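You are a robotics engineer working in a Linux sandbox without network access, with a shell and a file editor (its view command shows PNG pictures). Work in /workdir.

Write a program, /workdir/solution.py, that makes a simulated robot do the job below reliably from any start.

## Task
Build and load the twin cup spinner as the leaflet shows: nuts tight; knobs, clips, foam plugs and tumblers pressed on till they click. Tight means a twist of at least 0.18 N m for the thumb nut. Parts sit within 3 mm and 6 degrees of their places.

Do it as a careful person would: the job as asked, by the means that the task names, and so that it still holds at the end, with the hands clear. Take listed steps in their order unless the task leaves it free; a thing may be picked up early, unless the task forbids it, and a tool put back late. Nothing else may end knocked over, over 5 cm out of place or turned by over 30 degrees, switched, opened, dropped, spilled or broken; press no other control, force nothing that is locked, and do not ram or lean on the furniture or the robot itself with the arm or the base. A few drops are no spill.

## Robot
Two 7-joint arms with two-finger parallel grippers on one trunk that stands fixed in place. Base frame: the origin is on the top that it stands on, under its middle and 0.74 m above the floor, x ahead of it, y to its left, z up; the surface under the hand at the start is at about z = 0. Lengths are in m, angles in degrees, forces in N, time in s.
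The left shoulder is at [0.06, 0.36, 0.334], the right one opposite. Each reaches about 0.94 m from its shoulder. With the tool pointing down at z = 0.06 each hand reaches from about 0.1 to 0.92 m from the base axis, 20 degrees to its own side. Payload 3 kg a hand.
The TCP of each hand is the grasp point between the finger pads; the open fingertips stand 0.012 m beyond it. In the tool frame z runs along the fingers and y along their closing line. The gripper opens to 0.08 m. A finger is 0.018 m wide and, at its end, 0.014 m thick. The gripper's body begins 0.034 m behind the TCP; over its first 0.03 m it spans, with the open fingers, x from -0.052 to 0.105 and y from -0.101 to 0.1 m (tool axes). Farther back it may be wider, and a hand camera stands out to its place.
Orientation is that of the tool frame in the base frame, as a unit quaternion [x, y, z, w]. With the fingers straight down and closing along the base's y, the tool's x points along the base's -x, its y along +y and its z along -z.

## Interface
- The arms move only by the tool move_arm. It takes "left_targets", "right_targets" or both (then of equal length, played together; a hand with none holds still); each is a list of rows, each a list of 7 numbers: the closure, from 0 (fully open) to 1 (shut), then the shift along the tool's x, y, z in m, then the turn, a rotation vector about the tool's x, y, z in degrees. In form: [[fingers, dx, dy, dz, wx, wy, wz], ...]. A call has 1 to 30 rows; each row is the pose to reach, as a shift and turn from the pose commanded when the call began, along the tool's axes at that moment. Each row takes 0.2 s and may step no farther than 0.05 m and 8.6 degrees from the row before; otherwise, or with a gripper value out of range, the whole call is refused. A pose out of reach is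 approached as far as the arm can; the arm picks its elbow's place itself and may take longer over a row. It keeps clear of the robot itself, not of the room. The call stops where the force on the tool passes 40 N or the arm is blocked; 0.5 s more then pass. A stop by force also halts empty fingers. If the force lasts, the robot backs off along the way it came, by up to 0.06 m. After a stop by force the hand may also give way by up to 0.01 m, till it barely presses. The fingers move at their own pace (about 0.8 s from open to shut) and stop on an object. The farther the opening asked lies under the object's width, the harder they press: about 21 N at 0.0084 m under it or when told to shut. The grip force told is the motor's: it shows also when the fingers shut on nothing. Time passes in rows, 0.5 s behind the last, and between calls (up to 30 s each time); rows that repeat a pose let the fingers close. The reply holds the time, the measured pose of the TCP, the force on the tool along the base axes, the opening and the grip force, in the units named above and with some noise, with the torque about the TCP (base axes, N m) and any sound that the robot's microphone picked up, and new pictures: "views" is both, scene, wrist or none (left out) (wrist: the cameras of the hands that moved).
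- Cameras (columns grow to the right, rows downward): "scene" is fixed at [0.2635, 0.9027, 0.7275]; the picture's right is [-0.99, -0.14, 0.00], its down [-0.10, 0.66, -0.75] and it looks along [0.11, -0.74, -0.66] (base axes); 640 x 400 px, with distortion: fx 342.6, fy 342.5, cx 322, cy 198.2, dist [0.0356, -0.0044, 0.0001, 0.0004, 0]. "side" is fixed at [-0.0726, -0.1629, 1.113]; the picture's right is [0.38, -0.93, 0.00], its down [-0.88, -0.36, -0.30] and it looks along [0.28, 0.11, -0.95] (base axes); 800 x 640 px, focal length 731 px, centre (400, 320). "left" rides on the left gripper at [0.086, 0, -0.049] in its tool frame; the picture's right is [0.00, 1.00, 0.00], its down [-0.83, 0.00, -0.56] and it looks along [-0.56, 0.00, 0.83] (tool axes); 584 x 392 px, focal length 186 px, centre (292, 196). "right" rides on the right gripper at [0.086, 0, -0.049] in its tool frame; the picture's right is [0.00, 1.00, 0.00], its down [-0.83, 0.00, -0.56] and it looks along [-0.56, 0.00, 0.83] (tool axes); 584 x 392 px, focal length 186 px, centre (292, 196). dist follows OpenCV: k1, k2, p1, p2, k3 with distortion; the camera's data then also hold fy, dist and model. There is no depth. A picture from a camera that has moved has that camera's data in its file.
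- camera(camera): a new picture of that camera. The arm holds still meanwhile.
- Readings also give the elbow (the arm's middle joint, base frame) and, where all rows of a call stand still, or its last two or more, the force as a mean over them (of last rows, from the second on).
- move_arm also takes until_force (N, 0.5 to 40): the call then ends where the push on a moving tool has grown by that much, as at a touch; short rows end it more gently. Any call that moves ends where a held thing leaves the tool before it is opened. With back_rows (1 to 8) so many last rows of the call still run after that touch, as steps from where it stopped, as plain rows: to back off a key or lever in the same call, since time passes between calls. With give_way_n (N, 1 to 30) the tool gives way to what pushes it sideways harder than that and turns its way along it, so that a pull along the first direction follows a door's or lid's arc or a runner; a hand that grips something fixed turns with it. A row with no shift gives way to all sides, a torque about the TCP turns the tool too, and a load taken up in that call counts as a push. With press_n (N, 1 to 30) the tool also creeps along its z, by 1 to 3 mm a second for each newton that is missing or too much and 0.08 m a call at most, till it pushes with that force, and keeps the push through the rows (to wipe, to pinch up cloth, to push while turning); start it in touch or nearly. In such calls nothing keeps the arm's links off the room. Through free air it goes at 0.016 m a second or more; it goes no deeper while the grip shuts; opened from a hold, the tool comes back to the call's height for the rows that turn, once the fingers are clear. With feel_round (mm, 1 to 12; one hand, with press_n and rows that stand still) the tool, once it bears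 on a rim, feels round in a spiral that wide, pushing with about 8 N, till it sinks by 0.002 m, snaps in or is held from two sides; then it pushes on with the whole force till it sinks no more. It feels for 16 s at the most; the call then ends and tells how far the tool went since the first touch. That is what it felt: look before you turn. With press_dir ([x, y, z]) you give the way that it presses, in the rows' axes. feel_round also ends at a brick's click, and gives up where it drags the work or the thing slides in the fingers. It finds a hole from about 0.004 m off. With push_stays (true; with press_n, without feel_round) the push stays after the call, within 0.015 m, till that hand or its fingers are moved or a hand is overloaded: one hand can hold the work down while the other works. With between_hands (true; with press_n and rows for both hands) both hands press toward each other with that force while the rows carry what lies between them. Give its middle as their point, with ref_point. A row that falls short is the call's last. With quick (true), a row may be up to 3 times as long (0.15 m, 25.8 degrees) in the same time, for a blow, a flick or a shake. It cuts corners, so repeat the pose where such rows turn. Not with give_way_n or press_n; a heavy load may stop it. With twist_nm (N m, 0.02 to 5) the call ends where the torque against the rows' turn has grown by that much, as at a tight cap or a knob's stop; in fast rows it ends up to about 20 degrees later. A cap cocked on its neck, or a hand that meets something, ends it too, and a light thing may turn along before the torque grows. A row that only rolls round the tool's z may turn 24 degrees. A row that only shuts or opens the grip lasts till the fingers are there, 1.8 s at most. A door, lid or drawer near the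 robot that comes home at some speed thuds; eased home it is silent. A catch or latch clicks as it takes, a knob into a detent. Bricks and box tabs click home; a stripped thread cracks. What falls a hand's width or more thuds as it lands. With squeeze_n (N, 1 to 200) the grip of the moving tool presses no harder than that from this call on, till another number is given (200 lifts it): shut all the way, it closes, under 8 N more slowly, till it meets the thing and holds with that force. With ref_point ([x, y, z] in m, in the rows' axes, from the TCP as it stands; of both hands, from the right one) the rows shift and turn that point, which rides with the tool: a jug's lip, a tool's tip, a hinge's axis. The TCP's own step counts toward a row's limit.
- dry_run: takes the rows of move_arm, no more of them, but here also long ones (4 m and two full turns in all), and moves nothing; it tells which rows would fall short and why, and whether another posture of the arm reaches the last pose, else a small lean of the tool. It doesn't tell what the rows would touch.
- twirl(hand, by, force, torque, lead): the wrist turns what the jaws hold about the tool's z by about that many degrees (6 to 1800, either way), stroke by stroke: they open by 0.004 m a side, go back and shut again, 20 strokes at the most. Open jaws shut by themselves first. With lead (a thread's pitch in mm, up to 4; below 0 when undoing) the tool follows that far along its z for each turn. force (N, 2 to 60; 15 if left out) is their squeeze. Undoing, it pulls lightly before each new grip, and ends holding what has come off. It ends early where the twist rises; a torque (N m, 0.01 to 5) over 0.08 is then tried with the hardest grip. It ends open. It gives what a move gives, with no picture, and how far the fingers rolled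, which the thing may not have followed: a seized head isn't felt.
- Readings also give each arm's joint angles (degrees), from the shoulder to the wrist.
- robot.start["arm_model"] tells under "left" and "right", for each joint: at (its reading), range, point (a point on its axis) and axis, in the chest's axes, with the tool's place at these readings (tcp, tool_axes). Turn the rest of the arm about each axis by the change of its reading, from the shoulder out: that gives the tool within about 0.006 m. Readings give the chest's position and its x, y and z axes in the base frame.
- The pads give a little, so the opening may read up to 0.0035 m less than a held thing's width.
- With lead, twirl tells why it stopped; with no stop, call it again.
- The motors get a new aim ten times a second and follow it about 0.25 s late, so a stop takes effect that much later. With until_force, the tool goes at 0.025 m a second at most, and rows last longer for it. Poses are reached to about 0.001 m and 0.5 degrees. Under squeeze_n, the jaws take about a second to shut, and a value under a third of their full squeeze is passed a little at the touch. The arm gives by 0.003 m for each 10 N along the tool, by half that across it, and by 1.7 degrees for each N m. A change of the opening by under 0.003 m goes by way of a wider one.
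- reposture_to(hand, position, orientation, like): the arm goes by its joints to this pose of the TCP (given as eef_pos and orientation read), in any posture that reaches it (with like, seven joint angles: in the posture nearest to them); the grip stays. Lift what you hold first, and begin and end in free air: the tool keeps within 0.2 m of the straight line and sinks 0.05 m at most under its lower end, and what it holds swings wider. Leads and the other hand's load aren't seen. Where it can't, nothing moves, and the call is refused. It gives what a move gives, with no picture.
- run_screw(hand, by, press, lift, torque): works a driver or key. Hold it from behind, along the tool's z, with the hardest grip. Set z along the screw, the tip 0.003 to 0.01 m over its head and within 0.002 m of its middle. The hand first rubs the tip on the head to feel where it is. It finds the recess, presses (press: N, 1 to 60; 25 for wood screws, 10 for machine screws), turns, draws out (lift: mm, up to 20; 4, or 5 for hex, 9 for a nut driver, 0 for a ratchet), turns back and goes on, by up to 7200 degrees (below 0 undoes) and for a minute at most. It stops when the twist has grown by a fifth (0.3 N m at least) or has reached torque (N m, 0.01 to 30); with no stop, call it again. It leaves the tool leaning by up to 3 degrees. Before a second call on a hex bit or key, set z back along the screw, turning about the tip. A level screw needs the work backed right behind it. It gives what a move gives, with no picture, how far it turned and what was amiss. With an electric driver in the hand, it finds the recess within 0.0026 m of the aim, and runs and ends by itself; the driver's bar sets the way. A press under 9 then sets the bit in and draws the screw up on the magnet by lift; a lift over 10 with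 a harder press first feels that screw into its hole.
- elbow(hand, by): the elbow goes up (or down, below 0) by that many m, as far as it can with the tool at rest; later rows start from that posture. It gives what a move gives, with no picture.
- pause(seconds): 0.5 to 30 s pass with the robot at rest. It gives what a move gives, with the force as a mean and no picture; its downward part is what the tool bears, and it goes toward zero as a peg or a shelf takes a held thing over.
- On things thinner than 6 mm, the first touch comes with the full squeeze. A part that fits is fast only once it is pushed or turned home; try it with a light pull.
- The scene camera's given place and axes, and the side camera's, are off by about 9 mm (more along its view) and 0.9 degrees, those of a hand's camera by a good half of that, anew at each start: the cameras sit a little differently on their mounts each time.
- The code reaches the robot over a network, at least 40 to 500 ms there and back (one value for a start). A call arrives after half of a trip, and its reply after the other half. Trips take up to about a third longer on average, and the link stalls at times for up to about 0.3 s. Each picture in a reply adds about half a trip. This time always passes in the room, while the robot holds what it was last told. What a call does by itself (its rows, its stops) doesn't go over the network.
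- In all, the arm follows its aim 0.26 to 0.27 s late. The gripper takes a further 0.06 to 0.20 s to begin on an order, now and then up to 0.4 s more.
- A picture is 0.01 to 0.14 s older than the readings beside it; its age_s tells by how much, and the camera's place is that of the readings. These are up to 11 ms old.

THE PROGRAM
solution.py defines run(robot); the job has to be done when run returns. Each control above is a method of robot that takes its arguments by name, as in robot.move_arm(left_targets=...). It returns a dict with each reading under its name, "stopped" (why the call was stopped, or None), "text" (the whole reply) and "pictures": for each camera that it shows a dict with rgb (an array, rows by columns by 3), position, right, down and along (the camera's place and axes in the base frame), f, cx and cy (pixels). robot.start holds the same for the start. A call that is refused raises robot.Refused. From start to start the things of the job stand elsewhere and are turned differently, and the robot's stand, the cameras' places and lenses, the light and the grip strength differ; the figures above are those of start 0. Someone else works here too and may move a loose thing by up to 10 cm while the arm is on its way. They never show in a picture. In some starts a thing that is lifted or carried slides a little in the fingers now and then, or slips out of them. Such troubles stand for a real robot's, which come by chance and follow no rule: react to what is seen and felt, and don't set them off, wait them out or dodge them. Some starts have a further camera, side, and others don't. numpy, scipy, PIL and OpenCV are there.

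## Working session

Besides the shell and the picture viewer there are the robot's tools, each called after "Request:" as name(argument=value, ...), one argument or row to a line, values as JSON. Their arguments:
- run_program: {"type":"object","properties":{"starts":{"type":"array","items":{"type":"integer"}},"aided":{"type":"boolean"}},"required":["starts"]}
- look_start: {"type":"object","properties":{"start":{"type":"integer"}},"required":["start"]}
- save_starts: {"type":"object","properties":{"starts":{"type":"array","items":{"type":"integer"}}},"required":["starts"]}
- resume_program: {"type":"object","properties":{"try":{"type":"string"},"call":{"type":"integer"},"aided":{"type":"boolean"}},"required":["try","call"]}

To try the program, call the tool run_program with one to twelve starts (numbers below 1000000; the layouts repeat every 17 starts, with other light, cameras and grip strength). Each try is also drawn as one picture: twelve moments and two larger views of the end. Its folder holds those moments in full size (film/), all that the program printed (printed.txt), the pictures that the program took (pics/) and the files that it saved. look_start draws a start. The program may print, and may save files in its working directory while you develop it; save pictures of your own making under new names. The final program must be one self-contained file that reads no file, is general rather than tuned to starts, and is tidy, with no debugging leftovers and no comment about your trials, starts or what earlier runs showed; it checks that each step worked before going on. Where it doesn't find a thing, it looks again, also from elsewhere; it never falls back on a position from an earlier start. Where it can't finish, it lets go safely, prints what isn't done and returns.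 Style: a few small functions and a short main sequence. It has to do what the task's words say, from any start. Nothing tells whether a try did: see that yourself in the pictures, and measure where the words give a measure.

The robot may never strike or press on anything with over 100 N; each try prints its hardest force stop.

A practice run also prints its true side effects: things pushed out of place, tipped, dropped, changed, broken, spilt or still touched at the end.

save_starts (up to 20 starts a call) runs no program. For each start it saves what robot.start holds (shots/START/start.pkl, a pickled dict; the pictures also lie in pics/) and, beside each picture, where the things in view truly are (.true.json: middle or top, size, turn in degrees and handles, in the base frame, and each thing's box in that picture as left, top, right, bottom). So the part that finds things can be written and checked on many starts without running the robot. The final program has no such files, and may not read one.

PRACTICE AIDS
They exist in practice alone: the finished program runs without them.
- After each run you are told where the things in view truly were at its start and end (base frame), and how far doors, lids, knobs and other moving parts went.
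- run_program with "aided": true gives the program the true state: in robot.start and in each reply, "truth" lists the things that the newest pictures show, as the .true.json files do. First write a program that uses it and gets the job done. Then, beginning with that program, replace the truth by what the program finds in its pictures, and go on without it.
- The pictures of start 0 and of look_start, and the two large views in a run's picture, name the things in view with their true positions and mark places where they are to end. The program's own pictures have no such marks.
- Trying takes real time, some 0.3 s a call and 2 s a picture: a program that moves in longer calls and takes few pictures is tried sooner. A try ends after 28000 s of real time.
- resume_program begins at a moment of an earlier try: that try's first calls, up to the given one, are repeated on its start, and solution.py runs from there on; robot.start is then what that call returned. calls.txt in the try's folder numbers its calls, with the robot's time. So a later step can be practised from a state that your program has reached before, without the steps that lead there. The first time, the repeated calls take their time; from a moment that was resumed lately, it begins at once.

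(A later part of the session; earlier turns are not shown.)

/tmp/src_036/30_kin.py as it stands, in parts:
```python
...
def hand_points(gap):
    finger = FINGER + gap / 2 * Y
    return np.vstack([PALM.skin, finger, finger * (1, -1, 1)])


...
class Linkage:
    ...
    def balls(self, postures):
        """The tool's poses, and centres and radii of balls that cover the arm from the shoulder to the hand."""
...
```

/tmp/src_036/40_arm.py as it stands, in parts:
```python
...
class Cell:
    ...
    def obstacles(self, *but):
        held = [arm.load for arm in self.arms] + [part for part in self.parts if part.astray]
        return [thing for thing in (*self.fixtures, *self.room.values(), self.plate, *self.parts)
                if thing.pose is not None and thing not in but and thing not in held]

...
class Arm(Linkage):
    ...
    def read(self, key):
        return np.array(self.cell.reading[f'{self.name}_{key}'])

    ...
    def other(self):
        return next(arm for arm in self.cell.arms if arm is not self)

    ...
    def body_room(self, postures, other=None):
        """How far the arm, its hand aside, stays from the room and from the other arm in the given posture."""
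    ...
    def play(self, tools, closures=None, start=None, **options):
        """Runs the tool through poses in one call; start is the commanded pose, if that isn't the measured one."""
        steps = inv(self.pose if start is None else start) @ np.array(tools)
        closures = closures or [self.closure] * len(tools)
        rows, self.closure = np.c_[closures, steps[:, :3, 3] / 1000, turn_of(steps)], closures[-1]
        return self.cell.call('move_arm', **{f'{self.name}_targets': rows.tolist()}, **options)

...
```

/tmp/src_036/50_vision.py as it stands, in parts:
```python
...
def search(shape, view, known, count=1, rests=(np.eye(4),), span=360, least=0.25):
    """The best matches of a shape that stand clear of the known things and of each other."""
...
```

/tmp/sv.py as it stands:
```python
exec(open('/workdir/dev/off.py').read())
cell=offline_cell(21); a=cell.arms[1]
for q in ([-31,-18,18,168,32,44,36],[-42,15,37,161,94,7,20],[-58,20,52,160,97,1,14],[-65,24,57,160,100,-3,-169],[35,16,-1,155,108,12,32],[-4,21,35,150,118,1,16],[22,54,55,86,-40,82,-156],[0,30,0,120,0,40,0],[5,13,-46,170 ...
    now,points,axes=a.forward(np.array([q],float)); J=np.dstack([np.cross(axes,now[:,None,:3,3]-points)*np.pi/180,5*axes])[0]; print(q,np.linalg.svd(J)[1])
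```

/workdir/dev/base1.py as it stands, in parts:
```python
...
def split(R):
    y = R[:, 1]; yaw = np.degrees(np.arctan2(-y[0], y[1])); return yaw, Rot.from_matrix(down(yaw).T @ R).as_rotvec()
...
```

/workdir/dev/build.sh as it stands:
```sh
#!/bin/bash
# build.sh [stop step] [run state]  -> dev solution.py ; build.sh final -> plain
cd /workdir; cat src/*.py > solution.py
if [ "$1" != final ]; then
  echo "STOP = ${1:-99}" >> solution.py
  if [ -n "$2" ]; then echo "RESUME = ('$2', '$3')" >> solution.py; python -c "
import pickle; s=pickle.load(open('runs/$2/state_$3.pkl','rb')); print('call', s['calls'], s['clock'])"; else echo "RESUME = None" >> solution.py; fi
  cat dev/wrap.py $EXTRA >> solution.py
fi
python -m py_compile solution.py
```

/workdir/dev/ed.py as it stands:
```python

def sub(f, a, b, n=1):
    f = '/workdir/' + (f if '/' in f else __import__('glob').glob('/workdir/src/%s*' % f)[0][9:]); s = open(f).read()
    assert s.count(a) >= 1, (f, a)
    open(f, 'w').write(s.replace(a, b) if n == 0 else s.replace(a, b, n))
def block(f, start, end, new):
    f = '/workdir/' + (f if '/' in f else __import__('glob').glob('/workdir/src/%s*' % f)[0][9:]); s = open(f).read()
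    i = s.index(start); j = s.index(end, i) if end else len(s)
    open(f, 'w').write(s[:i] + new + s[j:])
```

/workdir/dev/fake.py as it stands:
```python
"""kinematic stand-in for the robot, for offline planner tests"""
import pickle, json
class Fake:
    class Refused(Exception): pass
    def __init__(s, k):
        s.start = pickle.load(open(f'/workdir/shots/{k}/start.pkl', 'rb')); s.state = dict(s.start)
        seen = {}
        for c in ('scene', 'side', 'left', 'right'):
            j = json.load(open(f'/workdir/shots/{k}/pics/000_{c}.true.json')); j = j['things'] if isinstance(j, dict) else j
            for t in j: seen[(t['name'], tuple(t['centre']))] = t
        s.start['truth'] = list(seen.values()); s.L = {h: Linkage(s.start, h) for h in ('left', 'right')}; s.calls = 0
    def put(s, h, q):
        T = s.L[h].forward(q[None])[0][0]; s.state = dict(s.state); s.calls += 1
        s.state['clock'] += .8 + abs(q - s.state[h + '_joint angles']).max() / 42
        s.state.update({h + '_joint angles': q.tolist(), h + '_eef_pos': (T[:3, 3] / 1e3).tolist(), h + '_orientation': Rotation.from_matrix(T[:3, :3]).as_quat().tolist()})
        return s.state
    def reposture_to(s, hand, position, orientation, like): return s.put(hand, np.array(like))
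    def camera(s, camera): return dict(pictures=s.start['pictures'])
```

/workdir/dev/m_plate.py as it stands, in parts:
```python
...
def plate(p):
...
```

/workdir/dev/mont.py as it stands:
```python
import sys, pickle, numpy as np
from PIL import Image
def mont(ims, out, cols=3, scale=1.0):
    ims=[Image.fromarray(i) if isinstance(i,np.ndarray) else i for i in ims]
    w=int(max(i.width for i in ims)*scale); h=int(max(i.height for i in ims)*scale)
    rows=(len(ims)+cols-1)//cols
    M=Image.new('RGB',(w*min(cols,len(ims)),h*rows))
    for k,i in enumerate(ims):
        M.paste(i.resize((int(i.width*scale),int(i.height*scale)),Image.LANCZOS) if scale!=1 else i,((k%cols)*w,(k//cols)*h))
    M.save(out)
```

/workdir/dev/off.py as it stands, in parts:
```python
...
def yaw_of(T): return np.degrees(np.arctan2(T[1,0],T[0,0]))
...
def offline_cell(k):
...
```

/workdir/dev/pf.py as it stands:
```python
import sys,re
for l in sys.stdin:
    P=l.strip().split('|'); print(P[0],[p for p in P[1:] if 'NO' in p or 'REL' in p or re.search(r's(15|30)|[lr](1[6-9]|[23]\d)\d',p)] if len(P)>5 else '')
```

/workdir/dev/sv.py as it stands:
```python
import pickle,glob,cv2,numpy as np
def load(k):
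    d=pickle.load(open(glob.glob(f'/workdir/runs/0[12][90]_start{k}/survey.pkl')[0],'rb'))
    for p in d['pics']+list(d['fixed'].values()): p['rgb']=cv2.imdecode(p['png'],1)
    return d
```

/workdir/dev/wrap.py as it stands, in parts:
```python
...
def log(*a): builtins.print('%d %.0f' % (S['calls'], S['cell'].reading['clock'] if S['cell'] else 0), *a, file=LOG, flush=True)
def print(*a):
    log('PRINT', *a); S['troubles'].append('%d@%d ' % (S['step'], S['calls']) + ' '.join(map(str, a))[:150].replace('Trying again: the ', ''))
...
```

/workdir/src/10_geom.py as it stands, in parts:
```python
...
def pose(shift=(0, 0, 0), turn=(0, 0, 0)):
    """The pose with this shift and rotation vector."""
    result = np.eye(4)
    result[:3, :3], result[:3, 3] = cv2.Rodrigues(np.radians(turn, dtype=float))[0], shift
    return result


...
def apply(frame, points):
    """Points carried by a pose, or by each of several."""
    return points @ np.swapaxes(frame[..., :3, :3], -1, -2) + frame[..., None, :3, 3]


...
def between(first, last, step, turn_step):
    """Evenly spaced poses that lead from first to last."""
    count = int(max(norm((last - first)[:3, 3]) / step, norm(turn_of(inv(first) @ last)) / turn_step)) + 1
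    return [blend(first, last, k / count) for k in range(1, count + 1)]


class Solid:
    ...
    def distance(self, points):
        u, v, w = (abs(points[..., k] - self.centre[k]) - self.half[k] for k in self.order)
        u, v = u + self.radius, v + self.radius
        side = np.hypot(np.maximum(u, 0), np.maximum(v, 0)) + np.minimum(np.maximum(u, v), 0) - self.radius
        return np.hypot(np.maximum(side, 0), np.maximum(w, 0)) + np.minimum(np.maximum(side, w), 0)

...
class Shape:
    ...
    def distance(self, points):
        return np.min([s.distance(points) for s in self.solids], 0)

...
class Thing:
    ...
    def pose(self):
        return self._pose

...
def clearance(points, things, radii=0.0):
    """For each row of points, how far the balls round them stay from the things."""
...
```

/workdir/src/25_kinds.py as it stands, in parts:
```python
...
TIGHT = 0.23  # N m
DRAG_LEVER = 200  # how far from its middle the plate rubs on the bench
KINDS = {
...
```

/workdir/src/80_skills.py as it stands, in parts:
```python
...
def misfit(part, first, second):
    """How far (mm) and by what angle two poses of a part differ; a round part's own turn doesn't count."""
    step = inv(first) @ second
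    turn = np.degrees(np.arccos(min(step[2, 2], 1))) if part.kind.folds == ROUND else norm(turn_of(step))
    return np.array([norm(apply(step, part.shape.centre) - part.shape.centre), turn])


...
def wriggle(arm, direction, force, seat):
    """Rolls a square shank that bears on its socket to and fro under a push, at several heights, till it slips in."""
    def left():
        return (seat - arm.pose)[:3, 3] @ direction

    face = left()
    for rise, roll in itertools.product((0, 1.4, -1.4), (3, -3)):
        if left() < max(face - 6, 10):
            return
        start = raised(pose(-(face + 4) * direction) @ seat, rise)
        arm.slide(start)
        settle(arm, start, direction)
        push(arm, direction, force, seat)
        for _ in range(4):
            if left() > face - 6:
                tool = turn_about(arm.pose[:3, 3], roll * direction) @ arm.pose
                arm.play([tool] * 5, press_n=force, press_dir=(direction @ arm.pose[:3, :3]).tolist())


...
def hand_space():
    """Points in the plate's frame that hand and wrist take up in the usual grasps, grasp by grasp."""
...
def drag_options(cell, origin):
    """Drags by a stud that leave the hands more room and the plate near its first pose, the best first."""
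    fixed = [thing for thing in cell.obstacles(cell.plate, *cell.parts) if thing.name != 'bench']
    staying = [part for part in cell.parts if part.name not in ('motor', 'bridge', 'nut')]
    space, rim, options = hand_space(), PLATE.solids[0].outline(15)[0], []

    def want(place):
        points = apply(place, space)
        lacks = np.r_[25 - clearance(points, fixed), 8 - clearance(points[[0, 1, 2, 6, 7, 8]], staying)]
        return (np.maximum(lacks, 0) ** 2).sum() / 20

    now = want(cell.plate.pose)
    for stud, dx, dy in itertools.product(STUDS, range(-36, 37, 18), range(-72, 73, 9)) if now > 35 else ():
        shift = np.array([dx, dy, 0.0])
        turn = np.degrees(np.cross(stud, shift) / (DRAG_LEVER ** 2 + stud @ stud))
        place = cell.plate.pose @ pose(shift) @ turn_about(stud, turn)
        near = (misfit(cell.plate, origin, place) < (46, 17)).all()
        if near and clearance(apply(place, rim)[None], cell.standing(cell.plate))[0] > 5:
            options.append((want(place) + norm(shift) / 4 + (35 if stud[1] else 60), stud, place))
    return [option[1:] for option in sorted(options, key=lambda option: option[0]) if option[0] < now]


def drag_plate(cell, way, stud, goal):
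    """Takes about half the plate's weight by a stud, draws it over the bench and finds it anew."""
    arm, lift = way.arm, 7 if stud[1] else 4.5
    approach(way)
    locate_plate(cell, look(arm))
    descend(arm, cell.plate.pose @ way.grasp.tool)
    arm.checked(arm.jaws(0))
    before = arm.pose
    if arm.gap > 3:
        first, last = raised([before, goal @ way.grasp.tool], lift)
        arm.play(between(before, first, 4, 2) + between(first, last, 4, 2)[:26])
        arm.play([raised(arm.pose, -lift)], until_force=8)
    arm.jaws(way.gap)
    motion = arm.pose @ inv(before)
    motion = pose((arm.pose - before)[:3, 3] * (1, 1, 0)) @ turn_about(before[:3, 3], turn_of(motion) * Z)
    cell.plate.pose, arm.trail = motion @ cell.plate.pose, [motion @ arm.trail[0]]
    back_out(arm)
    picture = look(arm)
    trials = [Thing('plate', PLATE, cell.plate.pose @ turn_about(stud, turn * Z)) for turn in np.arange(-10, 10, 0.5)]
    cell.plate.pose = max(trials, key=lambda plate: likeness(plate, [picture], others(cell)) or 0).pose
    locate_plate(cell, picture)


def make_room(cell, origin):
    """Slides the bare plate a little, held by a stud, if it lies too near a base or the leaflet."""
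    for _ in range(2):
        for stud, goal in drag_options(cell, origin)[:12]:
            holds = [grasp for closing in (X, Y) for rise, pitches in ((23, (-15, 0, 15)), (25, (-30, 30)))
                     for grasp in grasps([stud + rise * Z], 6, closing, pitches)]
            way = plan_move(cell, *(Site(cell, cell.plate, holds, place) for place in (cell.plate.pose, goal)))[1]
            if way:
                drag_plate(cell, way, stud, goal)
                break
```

```bash
cd /workdir; export OMP_NUM_THREADS=1; cat /tmp/l6.py; cat > /tmp/w6.py <<'E'
exec(open('/workdir/dev/off.py').read())
cell=offline_cell(23); P=cell.plate.pose
for dx in (0,15,25,30,35,40,44):
    cell.plate.pose=pose((dx,0,0))@P
    o=drag_options(cell,P)
    fixed = [thing for thing in cell.obstacles(cell.plate, *cell.parts) if thing.name != 'bench']
    pts=apply(cell.plate.pose,hand_space())
    print(dx,(np.maximum(25-clearance(pts,fixed),0)**2).sum()/20,clearance(pts,fixed).round(),[(s[:2],(g-cell.plate.pose)[:2,3].round(),round(yaw_of(g)-yaw_of(P))) for s,g in o[:3]])
E
python /tmp/w6.py; cat /tmp/p1a | tail -1 | python dev/pf.py; sed -n 37,200p runs/036_start57/log.txt | grep -v "spot\|hold\|push\|plate \[" | cut -c1-150 | head -50
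```

```text
exec(open('/workdir/dev/off.py').read())
cell=offline_cell(23); P0=cell.plate.pose.copy(); print(P0[:3,3],cell.room['leaflet'].pose[:3,3],[a.home for a in cell.arms])
orig=[p.pose for p in cell.parts]
for dx,dy,yaw in eval(sys.argv[1]):
    cell.plate.pose=pose((dx,dy,0))@P0@pose(turn=yaw*Z); out=[]
    for p,o in zip(cell.parts,orig): p.pose,p.place=o,None
    rim=PLATE.solids[0].outline(15)[0]; out.append('room %d'%clearance(apply(cell.plate.pose,rim)[None],cell.standing(cell.plate))[0])
    for name,place in leaflet_steps()[:16]:
        goal=cell.plate.pose@place; entry=cell.plate.pose[:3,:3]@KINDS[name].entry
        p=[p for p in cell.parts if p.name==name and p.place is None][0]
        s=Site(cell,p,usable_grasps(p),goal,entry)
        c=[min([w.cost for w in s.ways(a)],default=999) for a in cell.arms]
        if min(c)>60: out.append('%s%+d %d/%d(%d)'%(name.split()[-1][:3],place[1,3]/60,*c,len(s.open)))
        p.pose=goal; p.place=place
        if name=='nut':
            try: w,sw=plan_strokes(cell,p,pose(-6.7*Z)@goal); out.append('s%d %s%d'%(sw,w.arm.name[0],w.cost))
            except Trouble: out.append('NOSTROKE')
    print(dx,dy,yaw,' | '.join(out),flush=True)
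0 366.3334992698161 [ 40.  40.  22. -56.  -2.  40.  40.  40.  40.  40.  40.  40.] [(array([-15.,   0.]), array([44., -6.]), -1), (array([-15.,   0.]), array([35., -5.]), -1), (array([-15.,   0.]), array([38., 13.]), -1)]
15 277.3788991438393 [ 40.  40.  29. -46.   3.  40.  40.  40.  40.  40.  40.  40.] [(array([-15.,   0.]), array([27., -4.]), -1), (array([-170.,  -60.]), array([26., -9.]), -6), (array([-170.,  -60.]), array([21., -7.]), -5)]
25 225.3443631853284 [ 40.  40.  34. -40.   7.  40.  40.  35.  40.  40.  40.  40.] [(array([-170.,   60.]), array([ 18., -14.]), -6), (array([-15.,   0.]), array([18., -3.]), 0), (array([-170.,  -60.]), array([15., -6.]), -4)]
30 190.6871675752403 [ 40.  40.  37. -35.   9.  40.  40.  31.  38.  40.  40.  40.] [(array([-170.,  -60.]), array([15., -6.]), -4), (array([-170.,   60.]), array([ 12., -15.]), -4), (array([-170.,  -60.]), array([10., -4.]), -2)]
35 158.69408786194862 [ 40.  40.  40. -30.  11.  40.  40.  26.  33.  40.  40.  40.] [(array([-170.,  -60.]), array([10., -4.]), -2)]
40 129.92597166026545 [ 40.  40.  40. -25.  14.  40.  40.  22.  29.  40.  40.  40.] []
44 110.28275525804365 [ 40.  40.  40. -21.  16.  40.  40.  19.  26.  40.  40.  40.] []
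25 60 DRAG [-16.  -1.] 3 ['nut l62 18/18 s30 l59 0', 'sad l65 45/45 REL', 'tra r51 30/30 REL', 'arm r21 15/14 REL']
107 222 < 0.85>
107 222   found [ 258.2 -383.3   10. ] [ -0.   -0.  -98.7] true[-0.2 0.3 0.0]
107 222 drag plate left cost 25 tilt -15 gap 22 width 6 at [-15.   0.  23.] [35.4 -5.4 0.0/-0.8]
121 254   ~ move_arm stopped in row 1 (left hand): the force on the tool changed by as much as was asked; the commanded pose now li
124 259 drag plate left cost 24 tilt -15 gap 22 width 6 at [-15.   0.  23.] [35.4 -5.4 0.0/-0.8]
132 273   ~ move_arm stopped in row 1 (left hand): the force on the tool changed by as much as was asked; the commanded pose now li
135 277 == step 1 install motor cpu 51
135 277 take motor right cost 7 tilt 45 gap 64 width 48 at [14.  0. 70.]
149 307   taken gap 48.3 grip 23.6 F [-0.1  0.3 -2.5] slid [-1.   0.   0.3]
149 307 mount motor right cost 20 tilt 45 gap 55 width 48 at [14.  0. 70.]
163 329   mounted
164 329   seated True motor [0.0 1.9 -0.2/-0.1] [1.  1.1] 0.74 true[-0.6 -1.0 0.0]
164 329 == step 2 install motor cpu 55
164 329 take motor left cost 50 tilt 0 gap 60 width 44 at [14. 22. 82.]
176 352   taken gap 43.8 grip 23.9 F [ 0.2  1.3 -2.9] slid [0.2 0.  0.5]
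176 352 mount motor left cost 68 tilt 0 gap 51 width 44 at [14. 22. 82.]
191 377   mounted
192 377   seated True motor [1.1 1.7 0.0/-0.9] [0.8 1.8] 0.62 true[0.8 -0.0 0.0]
192 377 == step 3 install bridge cpu 57
192 377 PRINT Trying again: no hand can bring the bridge to its place
192 377 PRINT Trying again: no hand can bring the bridge to its place
192 377 PRINT Trying again: no hand can bring the bridge to its place
192 377 PRINT Trying again: no hand can bring the bridge to its place
192 377 PRINT Trying again: no hand can bring the bridge to its place
192 377 PRINT Stopped: no hand can bring the bridge to its place. Not done: bridge, nut, nut, nut, knob, knob, saddle, saddle, tray, tray, green arm, 
```

```bash
cd /workdir; sed -n 36,48p runs/036_start57/log.txt | cut -c1-170; python - <<'E'
import pickle,numpy as np
for s in ('00','01'):
    st=pickle.load(open('/workdir/runs/036_start57/state_%s.pkl'%s,'rb')); print(st['plate'][:3,3],st['calls'])
E
sed -n 114,136p runs/036_start57/calls.txt | cut -c1-200
```

```text
97 203 seek plate [ 274.6 -385.3   10. ]
107 222 < 0.85>
107 222   found [ 258.2 -383.3   10. ] [ -0.   -0.  -98.7] true[-0.2 0.3 0.0]
107 222 drag plate left cost 25 tilt -15 gap 22 width 6 at [-15.   0.  23.] [35.4 -5.4 0.0/-0.8]
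116 246   plate [0.3 -0.3 0.0/0.0] fit [0.6 -0.7 -0.0/0.0] found 0.85 true[-0.6 0.6 0.0]
121 254   ~ move_arm stopped in row 1 (left hand): the force on the tool changed by as much as was asked; the commanded pose now li
124 259   plate [-0.4 0.1 0.0/0.0] fit [-0.8 0.2 -0.3/0.0] found 0.84 true[-0.6 0.3 0.0]
124 259 drag plate left cost 24 tilt -15 gap 22 width 6 at [-15.   0.  23.] [35.4 -5.4 0.0/-0.8]
127 263   plate [-0.1 -0.0 0.0/0.0] fit [-0.2 -0.1 0.1/0.0] found 0.84 true[-0.6 0.3 0.0]
132 273   ~ move_arm stopped in row 1 (left hand): the force on the tool changed by as much as was asked; the commanded pose now li
135 277   plate [-0.4 0.4 0.0/-0.1] fit [-0.8 0.7 -0.3/-0.3] found 0.83 true[-0.5 0.4 0.0]
135 277 == step 1 install motor cpu 51
135 277 take motor right cost 7 tilt 45 gap 64 width 48 at [14.  0. 70.]
[ 249.77652835 -381.08177283    0.        ] 54
[ 287.54327553 -388.36249523    0.        ] 135
114 243.5 s reposture_to
115 246.5 s move_arm
116 246.8 s camera
117 248.9 s move_arm
118 251.7 s move_arm
119 253.0 s move_arm
120 254.2 s move_arm
121 255.5 s move_arm
122 256.8 s move_arm
123 258.7 s move_arm
124 259.0 s camera
125 261.9 s move_arm
126 263.1 s move_arm
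127 263.4 s camera
128 264.8 s move_arm
129 268.5 s move_arm
130 269.7 s move_arm
131 272.9 s move_arm
132 274.2 s move_arm
133 275.4 s move_arm
134 277.0 s move_arm
135 277.3 s camera
136 281.0 s move_arm
```

```bash
cd /workdir; export OMP_NUM_THREADS=1; python - <<'E'
exec(open('dev/ed.py').read())
sub('80',"arm.play(between(before, first, 4, 2) + between(first, last, 4, 2)[:26])","arm.play(between(before, first, 4, 2) + between(first, last, 4, 2)[:26], until_force=30)")
sub('80',"""    for _ in range(2):
        for stud, goal""","""    for _ in range(4):
        for stud, goal""")
sub('80',"(misfit(cell.plate, origin, place) < (46, 17)).all()","(misfit(cell.plate, origin, place) < DRAG_LIMIT).all()")
sub('25',"DRAG_LEVER = 200","DRAG_LIMIT = (46, 17)  # how far the plate may be shifted and turned\nDRAG_LEVER = 200")
E
echo "DRAG_LIMIT=(70,17)" > /tmp/x.py; EXTRA=/tmp/x.py dev/build.sh 0; python /tmp/l6.py "[(40,-5,0),(45,-5,0),(55,-5,0),(65,-5,0),(45,0,6)]"
```

```text
[ 250.6  -380.74    0.32] [ 467.57 -386.3     0.  ] [array([-75., -25.,   0., 115.,   0.,  85.,   0.]), array([-75., -25.,   0., 115.,   0.,  85.,   0.])]
40 -5 0 room 18 | bri+0 999/106(3) | s15 l42 | s75 l46 | s22 l58 | sad-1 171/101(2) | tra-1 999/72(15) | arm-1 999/82(5) | cli-1 999/205(2)
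45 -5 0 room 19 | bri+0 999/99(3) | s15 l42 | s75 l46 | s22 l51 | sad-1 173/96(2) | tra-1 999/69(17) | arm-1 999/80(5) | cli-1 999/190(2)
55 -5 0 room 21 | bri+0 999/86(3) | s15 l42 | s75 l45 | s22 l52 | sad-1 183/90(2) | tra-1 999/63(17) | arm-1 999/76(7) | cli-1 999/162(2)
65 -5 0 room 21 | bri+0 999/85(3) | s15 l49 | s75 l44 | s22 l54 | sad-1 78/85(4) | tra-1 999/72(17) | arm-1 999/73(9) | cli-1 999/135(4)
45 0 6 room 11 | bri+0 999/74(3) | s15 l47 | s75 l63 | s22 l67 | sad-1 136/103(2) | arm-1 999/69(9) | cli-1 999/194(2)
```

Request:
run_program(
  starts=[6,57],
)

```text
start 6: the program ran to its end; ended at 180 s after 80 calls; force stops 0; side effects: none; picture: runs/037_start6/film.png
truly, at the start (base frame, m): spinner base plate middle [0.25, -0.381, 0.01], turned -98.0 degrees; support bridge middle [0.251, 0.046, 0.021], turned -100.0 degrees; spinner motor middle [0.121, -0.064, 0.048], turned -106.0 degrees; bearing saddle middle [0.41, 0.017, 0.015], turned -99.0 degrees; drip tray middle [0.208, -0.674, 0.008], turned -90.0 degrees; pink collar arm middle [0.358, -0.699, 0.027], turned -176.0 degrees; spinner motor middle [0.277, -0.059, 0.048], turned -93.0 degrees; bearing saddle middle [0.395, 0.08, 0.015], turned -95.0 degrees; drip tray middle [0.29, -0.67, 0.008], turned -90.0 degrees; green collar arm middle [0.417, -0.695, 0.027], turned 4.0 degrees; speed knob middle [0.423, -0.114, 0.009], turned -99.0 degrees; keeper clip middle [0.422, -0.169, 0.027], turned -89.0 degrees; pink foam plug middle [0.087, -0.695, 0.064], turned -88.0 degrees; black skinny tumbler middle [0.368, -0.918, 0.065], turned -93.0 degrees; speed knob middle [0.405, -0.026, 0.009], turned -79.0 degrees; keeper clip middle [0.481, -0.098, 0.027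], turned -88.0 degrees
truly, at the end (base frame, m): spinner base plate middle [0.25, -0.381, 0.01], turned -98.0 degrees; support bridge middle [0.251, 0.046, 0.021], turned -100.0 degrees; spinner motor middle [0.121, -0.064, 0.048], turned -106.0 degrees; bearing saddle middle [0.41, 0.017, 0.015], turned -99.0 degrees; drip tray middle [0.208, -0.674, 0.008], turned -90.0 degrees; pink collar arm middle [0.358, -0.699, 0.027], turned -176.0 degrees; spinner motor middle [0.277, -0.059, 0.048], turned -93.0 degrees; bearing saddle middle [0.395, 0.08, 0.015], turned -95.0 degrees; drip tray middle [0.29, -0.67, 0.008], turned -90.0 degrees; green collar arm middle [0.417, -0.695, 0.027], turned 4.0 degrees; speed knob middle [0.423, -0.114, 0.009], turned -99.0 degrees; keeper clip middle [0.422, -0.169, 0.027], turned -89.0 degrees; pink foam plug middle [0.087, -0.695, 0.064], turned -88.0 degrees; black skinny tumbler middle [0.368, -0.918, 0.065], turned -93.0 degrees; speed knob middle [0.405, -0.026, 0.009], turned -79.0 degrees; keeper clip middle [0.481, -0.098, 0.027], turned -88.0 degrees
step 0 cpu 62 MB 373 | 0@78 Stopped: not found: pink arm. Not done: motor, motor, bridge, nut, nut, nut, knob, knob, saddle, saddle, tray, tray, green arm, pink arm, clip, clip,

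start 57: the program ran to its end; ended at 407 s after 227 calls; force stops 1, the hardest at 40 N; side effects: none; picture: runs/037_start57/film.png
truly, at the start (base frame, m): spinner base plate middle [0.25, -0.381, 0.01], turned -98.0 degrees; support bridge middle [0.251, 0.046, 0.021], turned -100.0 degrees; spinner motor middle [0.121, -0.064, 0.048], turned -106.0 degrees; bearing saddle middle [0.41, 0.017, 0.015], turned -99.0 degrees; drip tray middle [0.209, -0.674, 0.008], turned -90.0 degrees; pink collar arm middle [0.359, -0.699, 0.027], turned -176.0 degrees; spinner motor middle [0.277, -0.059, 0.048], turned -93.0 degrees; bearing saddle middle [0.395, 0.08, 0.015], turned -95.0 degrees; drip tray middle [0.29, -0.67, 0.008], turned -90.0 degrees; green collar arm middle [0.417, -0.695, 0.027], turned 4.0 degrees; speed knob middle [0.423, -0.113, 0.009], turned -99.0 degrees; keeper clip middle [0.422, -0.169, 0.027], turned -89.0 degrees; pink foam plug middle [0.087, -0.695, 0.064], turned -88.0 degrees; black skinny tumbler middle [0.368, -0.918, 0.065], turned -93.0 degrees; speed knob middle [0.405, -0.026, 0.009], turned -79.0 degrees; keeper clip middle [0.481, -0.098, 0.027], turned -88.0 degrees
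truly, at the end (base frame, m): spinner base plate middle [0.254, -0.382, 0.01], turned -98.0 degrees; support bridge middle [0.251, 0.046, 0.021], turned -100.0 degrees; spinner motor middle [0.121, -0.064, 0.048], turned -106.0 degrees; bearing saddle middle [0.41, 0.017, 0.015], turned -99.0 degrees; drip tray middle [0.209, -0.674, 0.008], turned -90.0 degrees; pink collar arm middle [0.359, -0.699, 0.027], turned -176.0 degrees; spinner motor middle [0.277, -0.059, 0.048], turned -93.0 degrees; bearing saddle middle [0.395, 0.08, 0.015], turned -95.0 degrees; drip tray middle [0.29, -0.67, 0.008], turned -90.0 degrees; green collar arm middle [0.417, -0.695, 0.027], turned 4.0 degrees; speed knob middle [0.423, -0.113, 0.009], turned -99.0 degrees; keeper clip middle [0.422, -0.169, 0.027], turned -89.0 degrees; pink foam plug middle [0.087, -0.695, 0.064], turned -88.0 degrees; black skinny tumbler middle [0.368, -0.918, 0.065], turned -93.0 degrees; speed knob middle [0.405, -0.026, 0.009], turned -79.0 degrees; keeper clip middle [0.481, -0.098, 0.027], turned -88.0 degrees
step 0 cpu 86 MB 376 | 0@87 left arm fell short | 0@94 left arm fell short | 0@120 left arm fell short | 0@127 left arm fell short | 0@132 left arm fell short | 0@141 left arm fell short | 0@150 right arm took another posture | 0@160 left arm fell short | 0@168 left arm fell short | 0@177 right arm took another posture | 0@182 right arm took another posture | 0@190 Stopped: the right arm fell short. Not done: motor, motor, bridge, nut, nut, nut, knob, knob, saddle, saddle, tray, tray, green arm, pink arm, clip, c
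```

```bash
cd /workdir; cut -c1-260 runs/037_start57/log.txt | sed -n 20,70p; echo; cut -c1-150 runs/037_start6/log.txt | head -60 | tr '\n' ';'
```

```text
78 157 walls 684.0 -979.0
78 157 <green arm 0.33>
78 157 == step 0 make_room  cpu 54
78 157 drag plate left cost 86 tilt -15 gap 22 width 6 at [-15.   0.  23.] [53.2 -7.4 0.0/-1.2]
87 185   SHORT by [-5.  -3.4 -4.4] [-0.1 -0.1  0.9] of [-76.1 -55.3 -58.7] q [ 32.  72.  65.  64. -49.  84. -90.] [ 37.  90.  82.  58. -70.  84. -94.] F [0.6 0.1 0.3]  1: the arm would meet the other arm; short by 0.007 m and 1.0 degrees; no clear posture reac
87 185 PRINT Trying again: the left arm fell short
87 185 drag plate left cost 113 tilt 15 gap 22 width 6 at [-15.   0.  23.] [53.2 -7.4 0.0/-1.2]
94 198   SHORT by [-3.5 -0.   0.1] [-0.1  0.2 -2.8] of [-18.1  -1.5  -3. ] q [ 39.  82.  69.  57. -56.  78.  70.] [ 38.  94.  87.  57. -77.  87.  83.] F [ 0.  -0.5  0.5]  1: the arm would meet the other arm; short by 0.003 m and 3.0 degrees; no clear posture r
94 198 PRINT Trying again: the left arm fell short
94 198 drag plate right cost 151 tilt 0 gap 22 width 6 at [-15.   0.  23.] [53.2 -7.4 0.0/-1.2]
102 218   plate [-0.2 -0.1 0.0/0.0] fit [-0.3 -0.3 0.6/0.0] found 0.81 
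105 223   ~ move_arm stopped in row 7 (right hand): the force on the tool passed its limit at 40 N (the readings are from after the
106 225   ~ move_arm stopped in row 1 (right hand): the force on the tool changed by as much as was asked; the commanded pose now l
109 229   plate [-2.1 0.4 0.0/0.3] fit [-2.1 0.4 1.1/0.3] found 0.62 
109 229 drag plate left cost 38 tilt -15 gap 22 width 6 at [-15.   0.  23.] [53.1 -8.2 0.0/-1.2]
120 255   SHORT by [-8.8 -8.6 -2.7] [ 0.2 -0.8  0.8] of [-106.6  -92.9  -22.5] q [ 45.  42.  23.  92. -20.  46. -14.] [ 52.  50.  26.  88. -22.  35. -14.] F [-0.1  0.8  0.6]  1: the arm would meet the other arm; short by 0.012 m and 1.0 degrees; no clear postu
120 255 PRINT Trying again: the left arm fell short
120 255 drag plate left cost 40 tilt 15 gap 22 width 6 at [-15.   0.  23.] [53.1 -8.2 0.0/-1.2]
127 268   SHORT by [-3.4 -2.   0.5] [0.  0.1 4.8] of [-12.7  -8.6   1.4] q [  49.   51.   29.   88.  -27.   34. -178.] [  48.   52.   31.   86.  -29.   36. -186.] F [-0.8  0.3  0.1]  1: the arm would meet the robot's body; short by 0.004 m and 5.0 degrees; no 
127 268 PRINT Trying again: the left arm fell short
127 268 drag plate left cost 110 tilt 15 gap 22 width 6 at [-15.   0.  23.] [53.1 -8.2 0.0/-1.2]
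132 274   SHORT by [-3.4 -2.   0.5] [0.  0.1 4.8] of [-3.5 -2.   0.5] q [  48.   52.   31.   86.  -29.   36. -186.] [  48.   52.   31.   86.  -29.   36. -186.] F [ 0.   0.8 -0.4]  1: the arm would meet the robot's body; short by 0.004 m and 5.0 degrees; no cle
132 274 PRINT Trying again: the left arm fell short
132 274 drag plate left cost 108 tilt -15 gap 22 width 6 at [-15.   0.  23.] [53.1 -8.2 0.0/-1.2]
141 290   SHORT by [-3.8  1.3 -4.7] [ 0.2  0.3 -2.7] of [-19.5   6.  -23.8] q [ 46.  52.  33.  86. -29.  35. -25.] [ 48.  52.  32.  86. -29.  36. -13.] F [ 0.2 -0.7 -0.6]  1: the arm would meet the robot's body; short by 0.006 m and 3.0 degrees; no clear postu
141 290 PRINT Trying again: the left arm fell short
141 290 drag plate right cost 93 tilt 30 gap 22 width 6 at [-15.   0.  25.] [53.1 -8.2 0.0/-1.2]
150 313 PRINT Trying again: the right arm took another posture
150 313 drag plate left cost 178 tilt -15 gap 22 width 6 at [-15.   0.  23.] [53.1 -8.2 0.0/-1.2]
160 335   SHORT by [-4.8 -4.6  0.2] [ 0.3 -0.3  0.3] of [-153.4 -162.6    4.6] q [ 37.  40.  24. 101. -25.  43.  -6.] [ 49.  52.  30.  87. -28.  35. -11.] F [-0.4 -0.1 -0.4]  1: the arm would meet the robot's body; short by 0.007 m and 1.0 degrees; no clear po
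160 335 PRINT Trying again: the left arm fell short
160 335 drag plate left cost 180 tilt 15 gap 22 width 6 at [-15.   0.  23.] [53.1 -8.2 0.0/-1.2]
168 349   SHORT by [-4.  -1.4 -0.1] [-0.  -0.2  0.6] of [-89.2  -4.7 -30.7] q [  45.   51.   29.   83.  -27.   34. -178.] [  47.   53.   33.   86.  -31.   36. -189.] F [ 0.1 -0.6 -0.1]  1: the arm would meet the robot's body; short by 0.004 m and 1.0 degrees; 
168 349 PRINT Trying again: the left arm fell short
168 349 drag plate right cost 163 tilt 30 gap 22 width 6 at [-15.   0.  25.] [53.1 -8.2 0.0/-1.2]
177 372 PRINT Trying again: the right arm took another posture
177 372 drag plate right cost 142 tilt 15 gap 22 width 6 at [-15.   0.  23.] [53.1 -8.2 0.0/-1.2]
182 383 PRINT Trying again: the right arm took another posture
182 383 drag plate right cost 141 tilt -15 gap 22 width 6 at [-15.   0.  23.] [53.1 -8.2 0.0/-1.2]
190 399   SHORT by [-2.5 -5.2  6.9] [-1.4 -1.  -4.6] of [ -5.8 -11.7  17.2] q [  76.   24.  -73.  158. -148.  -23.  -96.] [  83.   24.  -78.  159. -154.  -23.  -96.] F [-0.4  1.1  0.5]  1: the arm would meet the robot's body; short by 0.009 m and 5.0 degrees; 
190 399 PRINT Stopped: the right arm fell short. Not done: motor, motor, bridge, nut, nut, nut, knob, knob, saddle, saddle, tray, tray, green arm, pink arm, clip, clip, green plug, pink plug, white tumbler, black tumbler

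8 14 < 0.63>;8 14 plate [ 244.3 -387.6] [ -0.   -0.  -97.7] ;8 14 walls 700.0 -818.0;10 19 walls 702.0 -988.0;33 70 calibrated 6 [ 250.5 -381.1    0. ] [ -0.   -0.  -98.2]  [ 3.8 -1.6 -6.6 -0.3  0.2  0.4] [ 2.   4.8  5.2 -0.4  0.3  0. ];33 70 < 0.83>;55 104 walls 685.0 -979.0;55 104 <motor 0.71 0.69>;55 104 <bridge 0.63>;55 104 <nut 0.84 0.83 0.83>;55 104 <clip 0.85 0.84>;55 104 <knob 0.95 0.94>;55 104 <saddle 0.49 0.48>;55 104 <green plug 0.92>;55 104 <pink plug 0.58>;55 104 <black tumbler 0.96>;55 104 <tray 0.87 0.81>;55 104 <white tumbler 0.64>;78 164 walls 685.0 -979.0;78 164 <green arm 0.34>;78 164 PRINT Stopped: not found: pink arm. Not done: motor, motor, bridge, nut, nut, nut, knob, knob, saddle, saddle, tray, tray, green arm, pink arm,;
```

```bash
cd /workdir; export OMP_NUM_THREADS=1; cat > /tmp/sc.py <<'E'
exec(open('/workdir/dev/off.py').read())
cell=offline_cell(23)
for f in sorted(glob.glob('/workdir/runs/03[4-7]*/log.txt')):
    L=open(f).read().split('\n')
    for i,l in enumerate(L):
        m=re.search(r'SHORT.* q \[.*?\] \[(.*?)\] F .*?\] +(.*)',l)
        if not m: continue
        q=np.array(m.group(1).split(),float); hand=re.search('the (left|right) arm fell',L[i+1]+L[i+2]); 
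        if not hand: continue
        arm=cell.arms[hand.group(1)=='right']; tools,balls,radii=arm.balls(q[None]); hp=apply(tools[0],hand_points(30))
        out=[]
        for t in cell.fixtures[1:3]+cell.fixtures[3::2]:
            d=t.shape.distance(apply(inv(t.pose),balls[0,2:]))-radii[2:]; dh=t.shape.distance(apply(inv(t.pose),hp)).min()
            out.append('%s %d(b%d) h%d'%(t.name[:4],d.min(),d.argmin()+2,dh) if min(d.min(),dh)<70 and not(t.name=='base' and (t.pose[1,3]>0)==(arm.name=='left') and d.argmin()<1 and dh>70) else '')
        t2,b2,r2=arm.other.balls(arm.other.home[None]); D=cdist(balls[0],b2[0])-radii[:,None]-r2; Dh=cdist(hp,b2[0])-r2
        print(f.split('/')[3],arm.name[0],q.astype(int),re.sub('.*?the arm would|.*?: ','',m.group(2))[:22],'|',*out,'| other %d'%D.min(),np.unravel_index(D.argmin(),D.shape)[0],np.unravel_index(D.argmin(),D.shape)[1],'hand %d'%Dh.min(),'room %d'%arm.body_room(q[None],arm.other.home)[0])
E
python /tmp/sc.py
```

```text
034_start34 r [ 32  77  82  69 -61  83 -73]  meet the other arm; s |   base 97(b17) h68  | other 29 17 0 hand 15 room -1
034_start34 r [ 32  77  82  69 -60  83 -73]  meet the other arm; s |   base 96(b17) h66  | other 28 17 0 hand 13 room -3
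034_start35 l [  71  -40  -51  170  131  -11 -179]  meet the robot's body |     | other 452 12 4 hand 504 room 40
034_start35 l [  71  -40  -51  170  131  -11 -179]  meet the robot's body |     | other 452 12 4 hand 504 room 40
034_start35 l [  71  -40  -51  170  131  -11 -179]  meet the robot's body |     | other 452 12 4 hand 504 room 40
034_start35 l [  71  -40  -51  170  131  -11 -179]  meet the robot's body |     | other 452 12 4 hand 504 room 40
034_start35 l [  71  -40  -51  170  131  -11 -179]  meet the robot's body |     | other 452 12 4 hand 504 room 40
034_start35 l [  71  -40  -51  170  131  -11 -179]  meet the robot's body |     | other 452 12 4 hand 504 room 40
034_start36 l [  34   64   59   76  -58   55 -166]  meet the other arm; s |    base 95(b8) h62 | other 28 8 1 hand 5 room -8
034_start36 l [  34   64   59   76  -58   55 -166]  meet the other arm; s |    base 95(b8) h62 | other 28 8 1 hand 5 room -8
034_start36 l [  34   64   59   76  -58   55 -166]  meet the other arm; s |    base 95(b8) h62 | other 28 8 1 hand 5 room -8
034_start36 l [  34   64   59   76  -58   55 -166]  meet the other arm; s |    base 95(b8) h62 | other 28 8 1 hand 5 room -8
034_start36 l [  34   64   59   76  -58   55 -166]  meet the other arm; s |    base 95(b8) h62 | other 28 8 1 hand 5 room -8
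034_start36 l [  34   64   59   76  -58   55 -166]  meet the other arm; s |    base 95(b8) h62 | other 28 8 1 hand 5 room -8
034_start43 l [ 47  38  30  88 -22  60  -2]  meet the other arm; s |     | other 48 8 1 hand 3 room -22
034_start43 l [ 47  38  30  88 -22  60  -2]  meet the other arm; s |     | other 48 8 1 hand 3 room -22
034_start43 l [ 47  38  30  88 -22  60  -2]  meet the other arm; s |     | other 48 8 1 hand 3 room -22
034_start43 l [ 47  38  30  88 -22  60  -2]  meet the other arm; s |     | other 48 8 1 hand 3 room -22
034_start43 l [ 47  38  30  88 -22  60  -2]  meet the other arm; s |     | other 48 8 1 hand 3 room -22
034_start43 l [ 47  38  30  88 -22  60  -2]  meet the other arm; s |     | other 48 8 1 hand 3 room -22
036_start51 r [ 32  78  84  69 -62  84 -73]  meet the other arm; s |   base 94(b17) h62  | other 25 17 0 hand 9 room -8
036_start51 r [ 32  78  83  69 -62  84 -73]  meet the other arm; s |   base 95(b17) h66  | other 27 17 0 hand 14 room -2
036_start52 l [-91  47  99 164 146 -21 -49]  meet the robot's body |   base 0(b2) h41  | other 499 12 4 hand 474 room 40
036_start53 l [  29   76   75   76  -78   66 -159]  meet the other arm; s |    base 96(b8) h53 | other 30 8 1 hand 4 room -7
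036_start53 l [  29   76   76   75  -80   67 -164]  meet the other arm; s |    base 99(b8) h60 | other 32 8 1 hand 5 room -7
036_start54 r [  34    5    2  149    0   27 -156] every row is in reach |     | other 353 13 4 hand 371 room 40
036_start57 l [ 37  80  69  60 -58  79 -95]  meet the other arm; s |     | other 35 8 1 hand 116 room 25
036_start57 l [ 38  96  91  56 -81  89  82]  meet the other arm; s |    base 90(b8) h29 | other 26 8 1 hand 94 room 16
036_start57 l [ 38  96  92  56 -80  89 -90]  meet the other arm; s |     | other 25 8 1 hand 110 room 15
036_start62 r [ 29   9  -1 159 -48  24 -30] every row is in reach |     | other 394 11 4 hand 477 room 40
036_start64 l [  36   73   66   65  -67   68 -151]  meet the other arm; s |     | other 28 8 1 hand 43 room 18
036_start64 l [  35   76   69   64  -70   71 -154]  meet the other arm; s |     | other 36 8 1 hand 53 room 26
036_start64 r [ 104    6 -137  172 -110   21  -20]  meet the robot's body |     | other 461 4 4 hand 723 room 25
036_start64 r [ 104    6 -137  172 -110   21  -20]  meet the robot's body |     | other 461 4 4 hand 723 room 25
037_start57 l [ 37  90  82  58 -70  84 -94]  meet the other arm; s |     | other 27 8 1 hand 113 room 17
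037_start57 l [ 38  94  87  57 -77  87  83]  meet the other arm; s |    base 84(b8) h21 | other 21 8 1 hand 94 room 11
037_start57 l [ 52  50  26  88 -22  35 -14]  meet the other arm; s |    base 72(b8) h29 | other 20 8 1 hand 42 room 10
037_start57 l [  48   52   31   86  -29   36 -186]  meet the robot's body |    base 80(b8) h38 | other 25 8 1 hand 37 room 15
037_start57 l [  48   52   31   86  -29   36 -186]  meet the robot's body |    base 80(b8) h38 | other 25 8 1 hand 37 room 15
037_start57 l [ 48  52  32  86 -29  36 -13]  meet the robot's body |    base 74(b8) h29 | other 19 8 1 hand 31 room 9
037_start57 l [ 49  52  30  87 -28  35 -11]  meet the robot's body |    base 76(b8) h29 | other 25 8 1 hand 44 room 15
037_start57 l [  47   53   33   86  -31   36 -189]  meet the robot's body |    base 78(b8) h30 | other 24 8 1 hand 37 room 14
037_start57 r [  83   24  -78  159 -154  -23  -96]  meet the robot's body |    base 21(b2) h28 | other 320 11 4 hand 570 room 40
```

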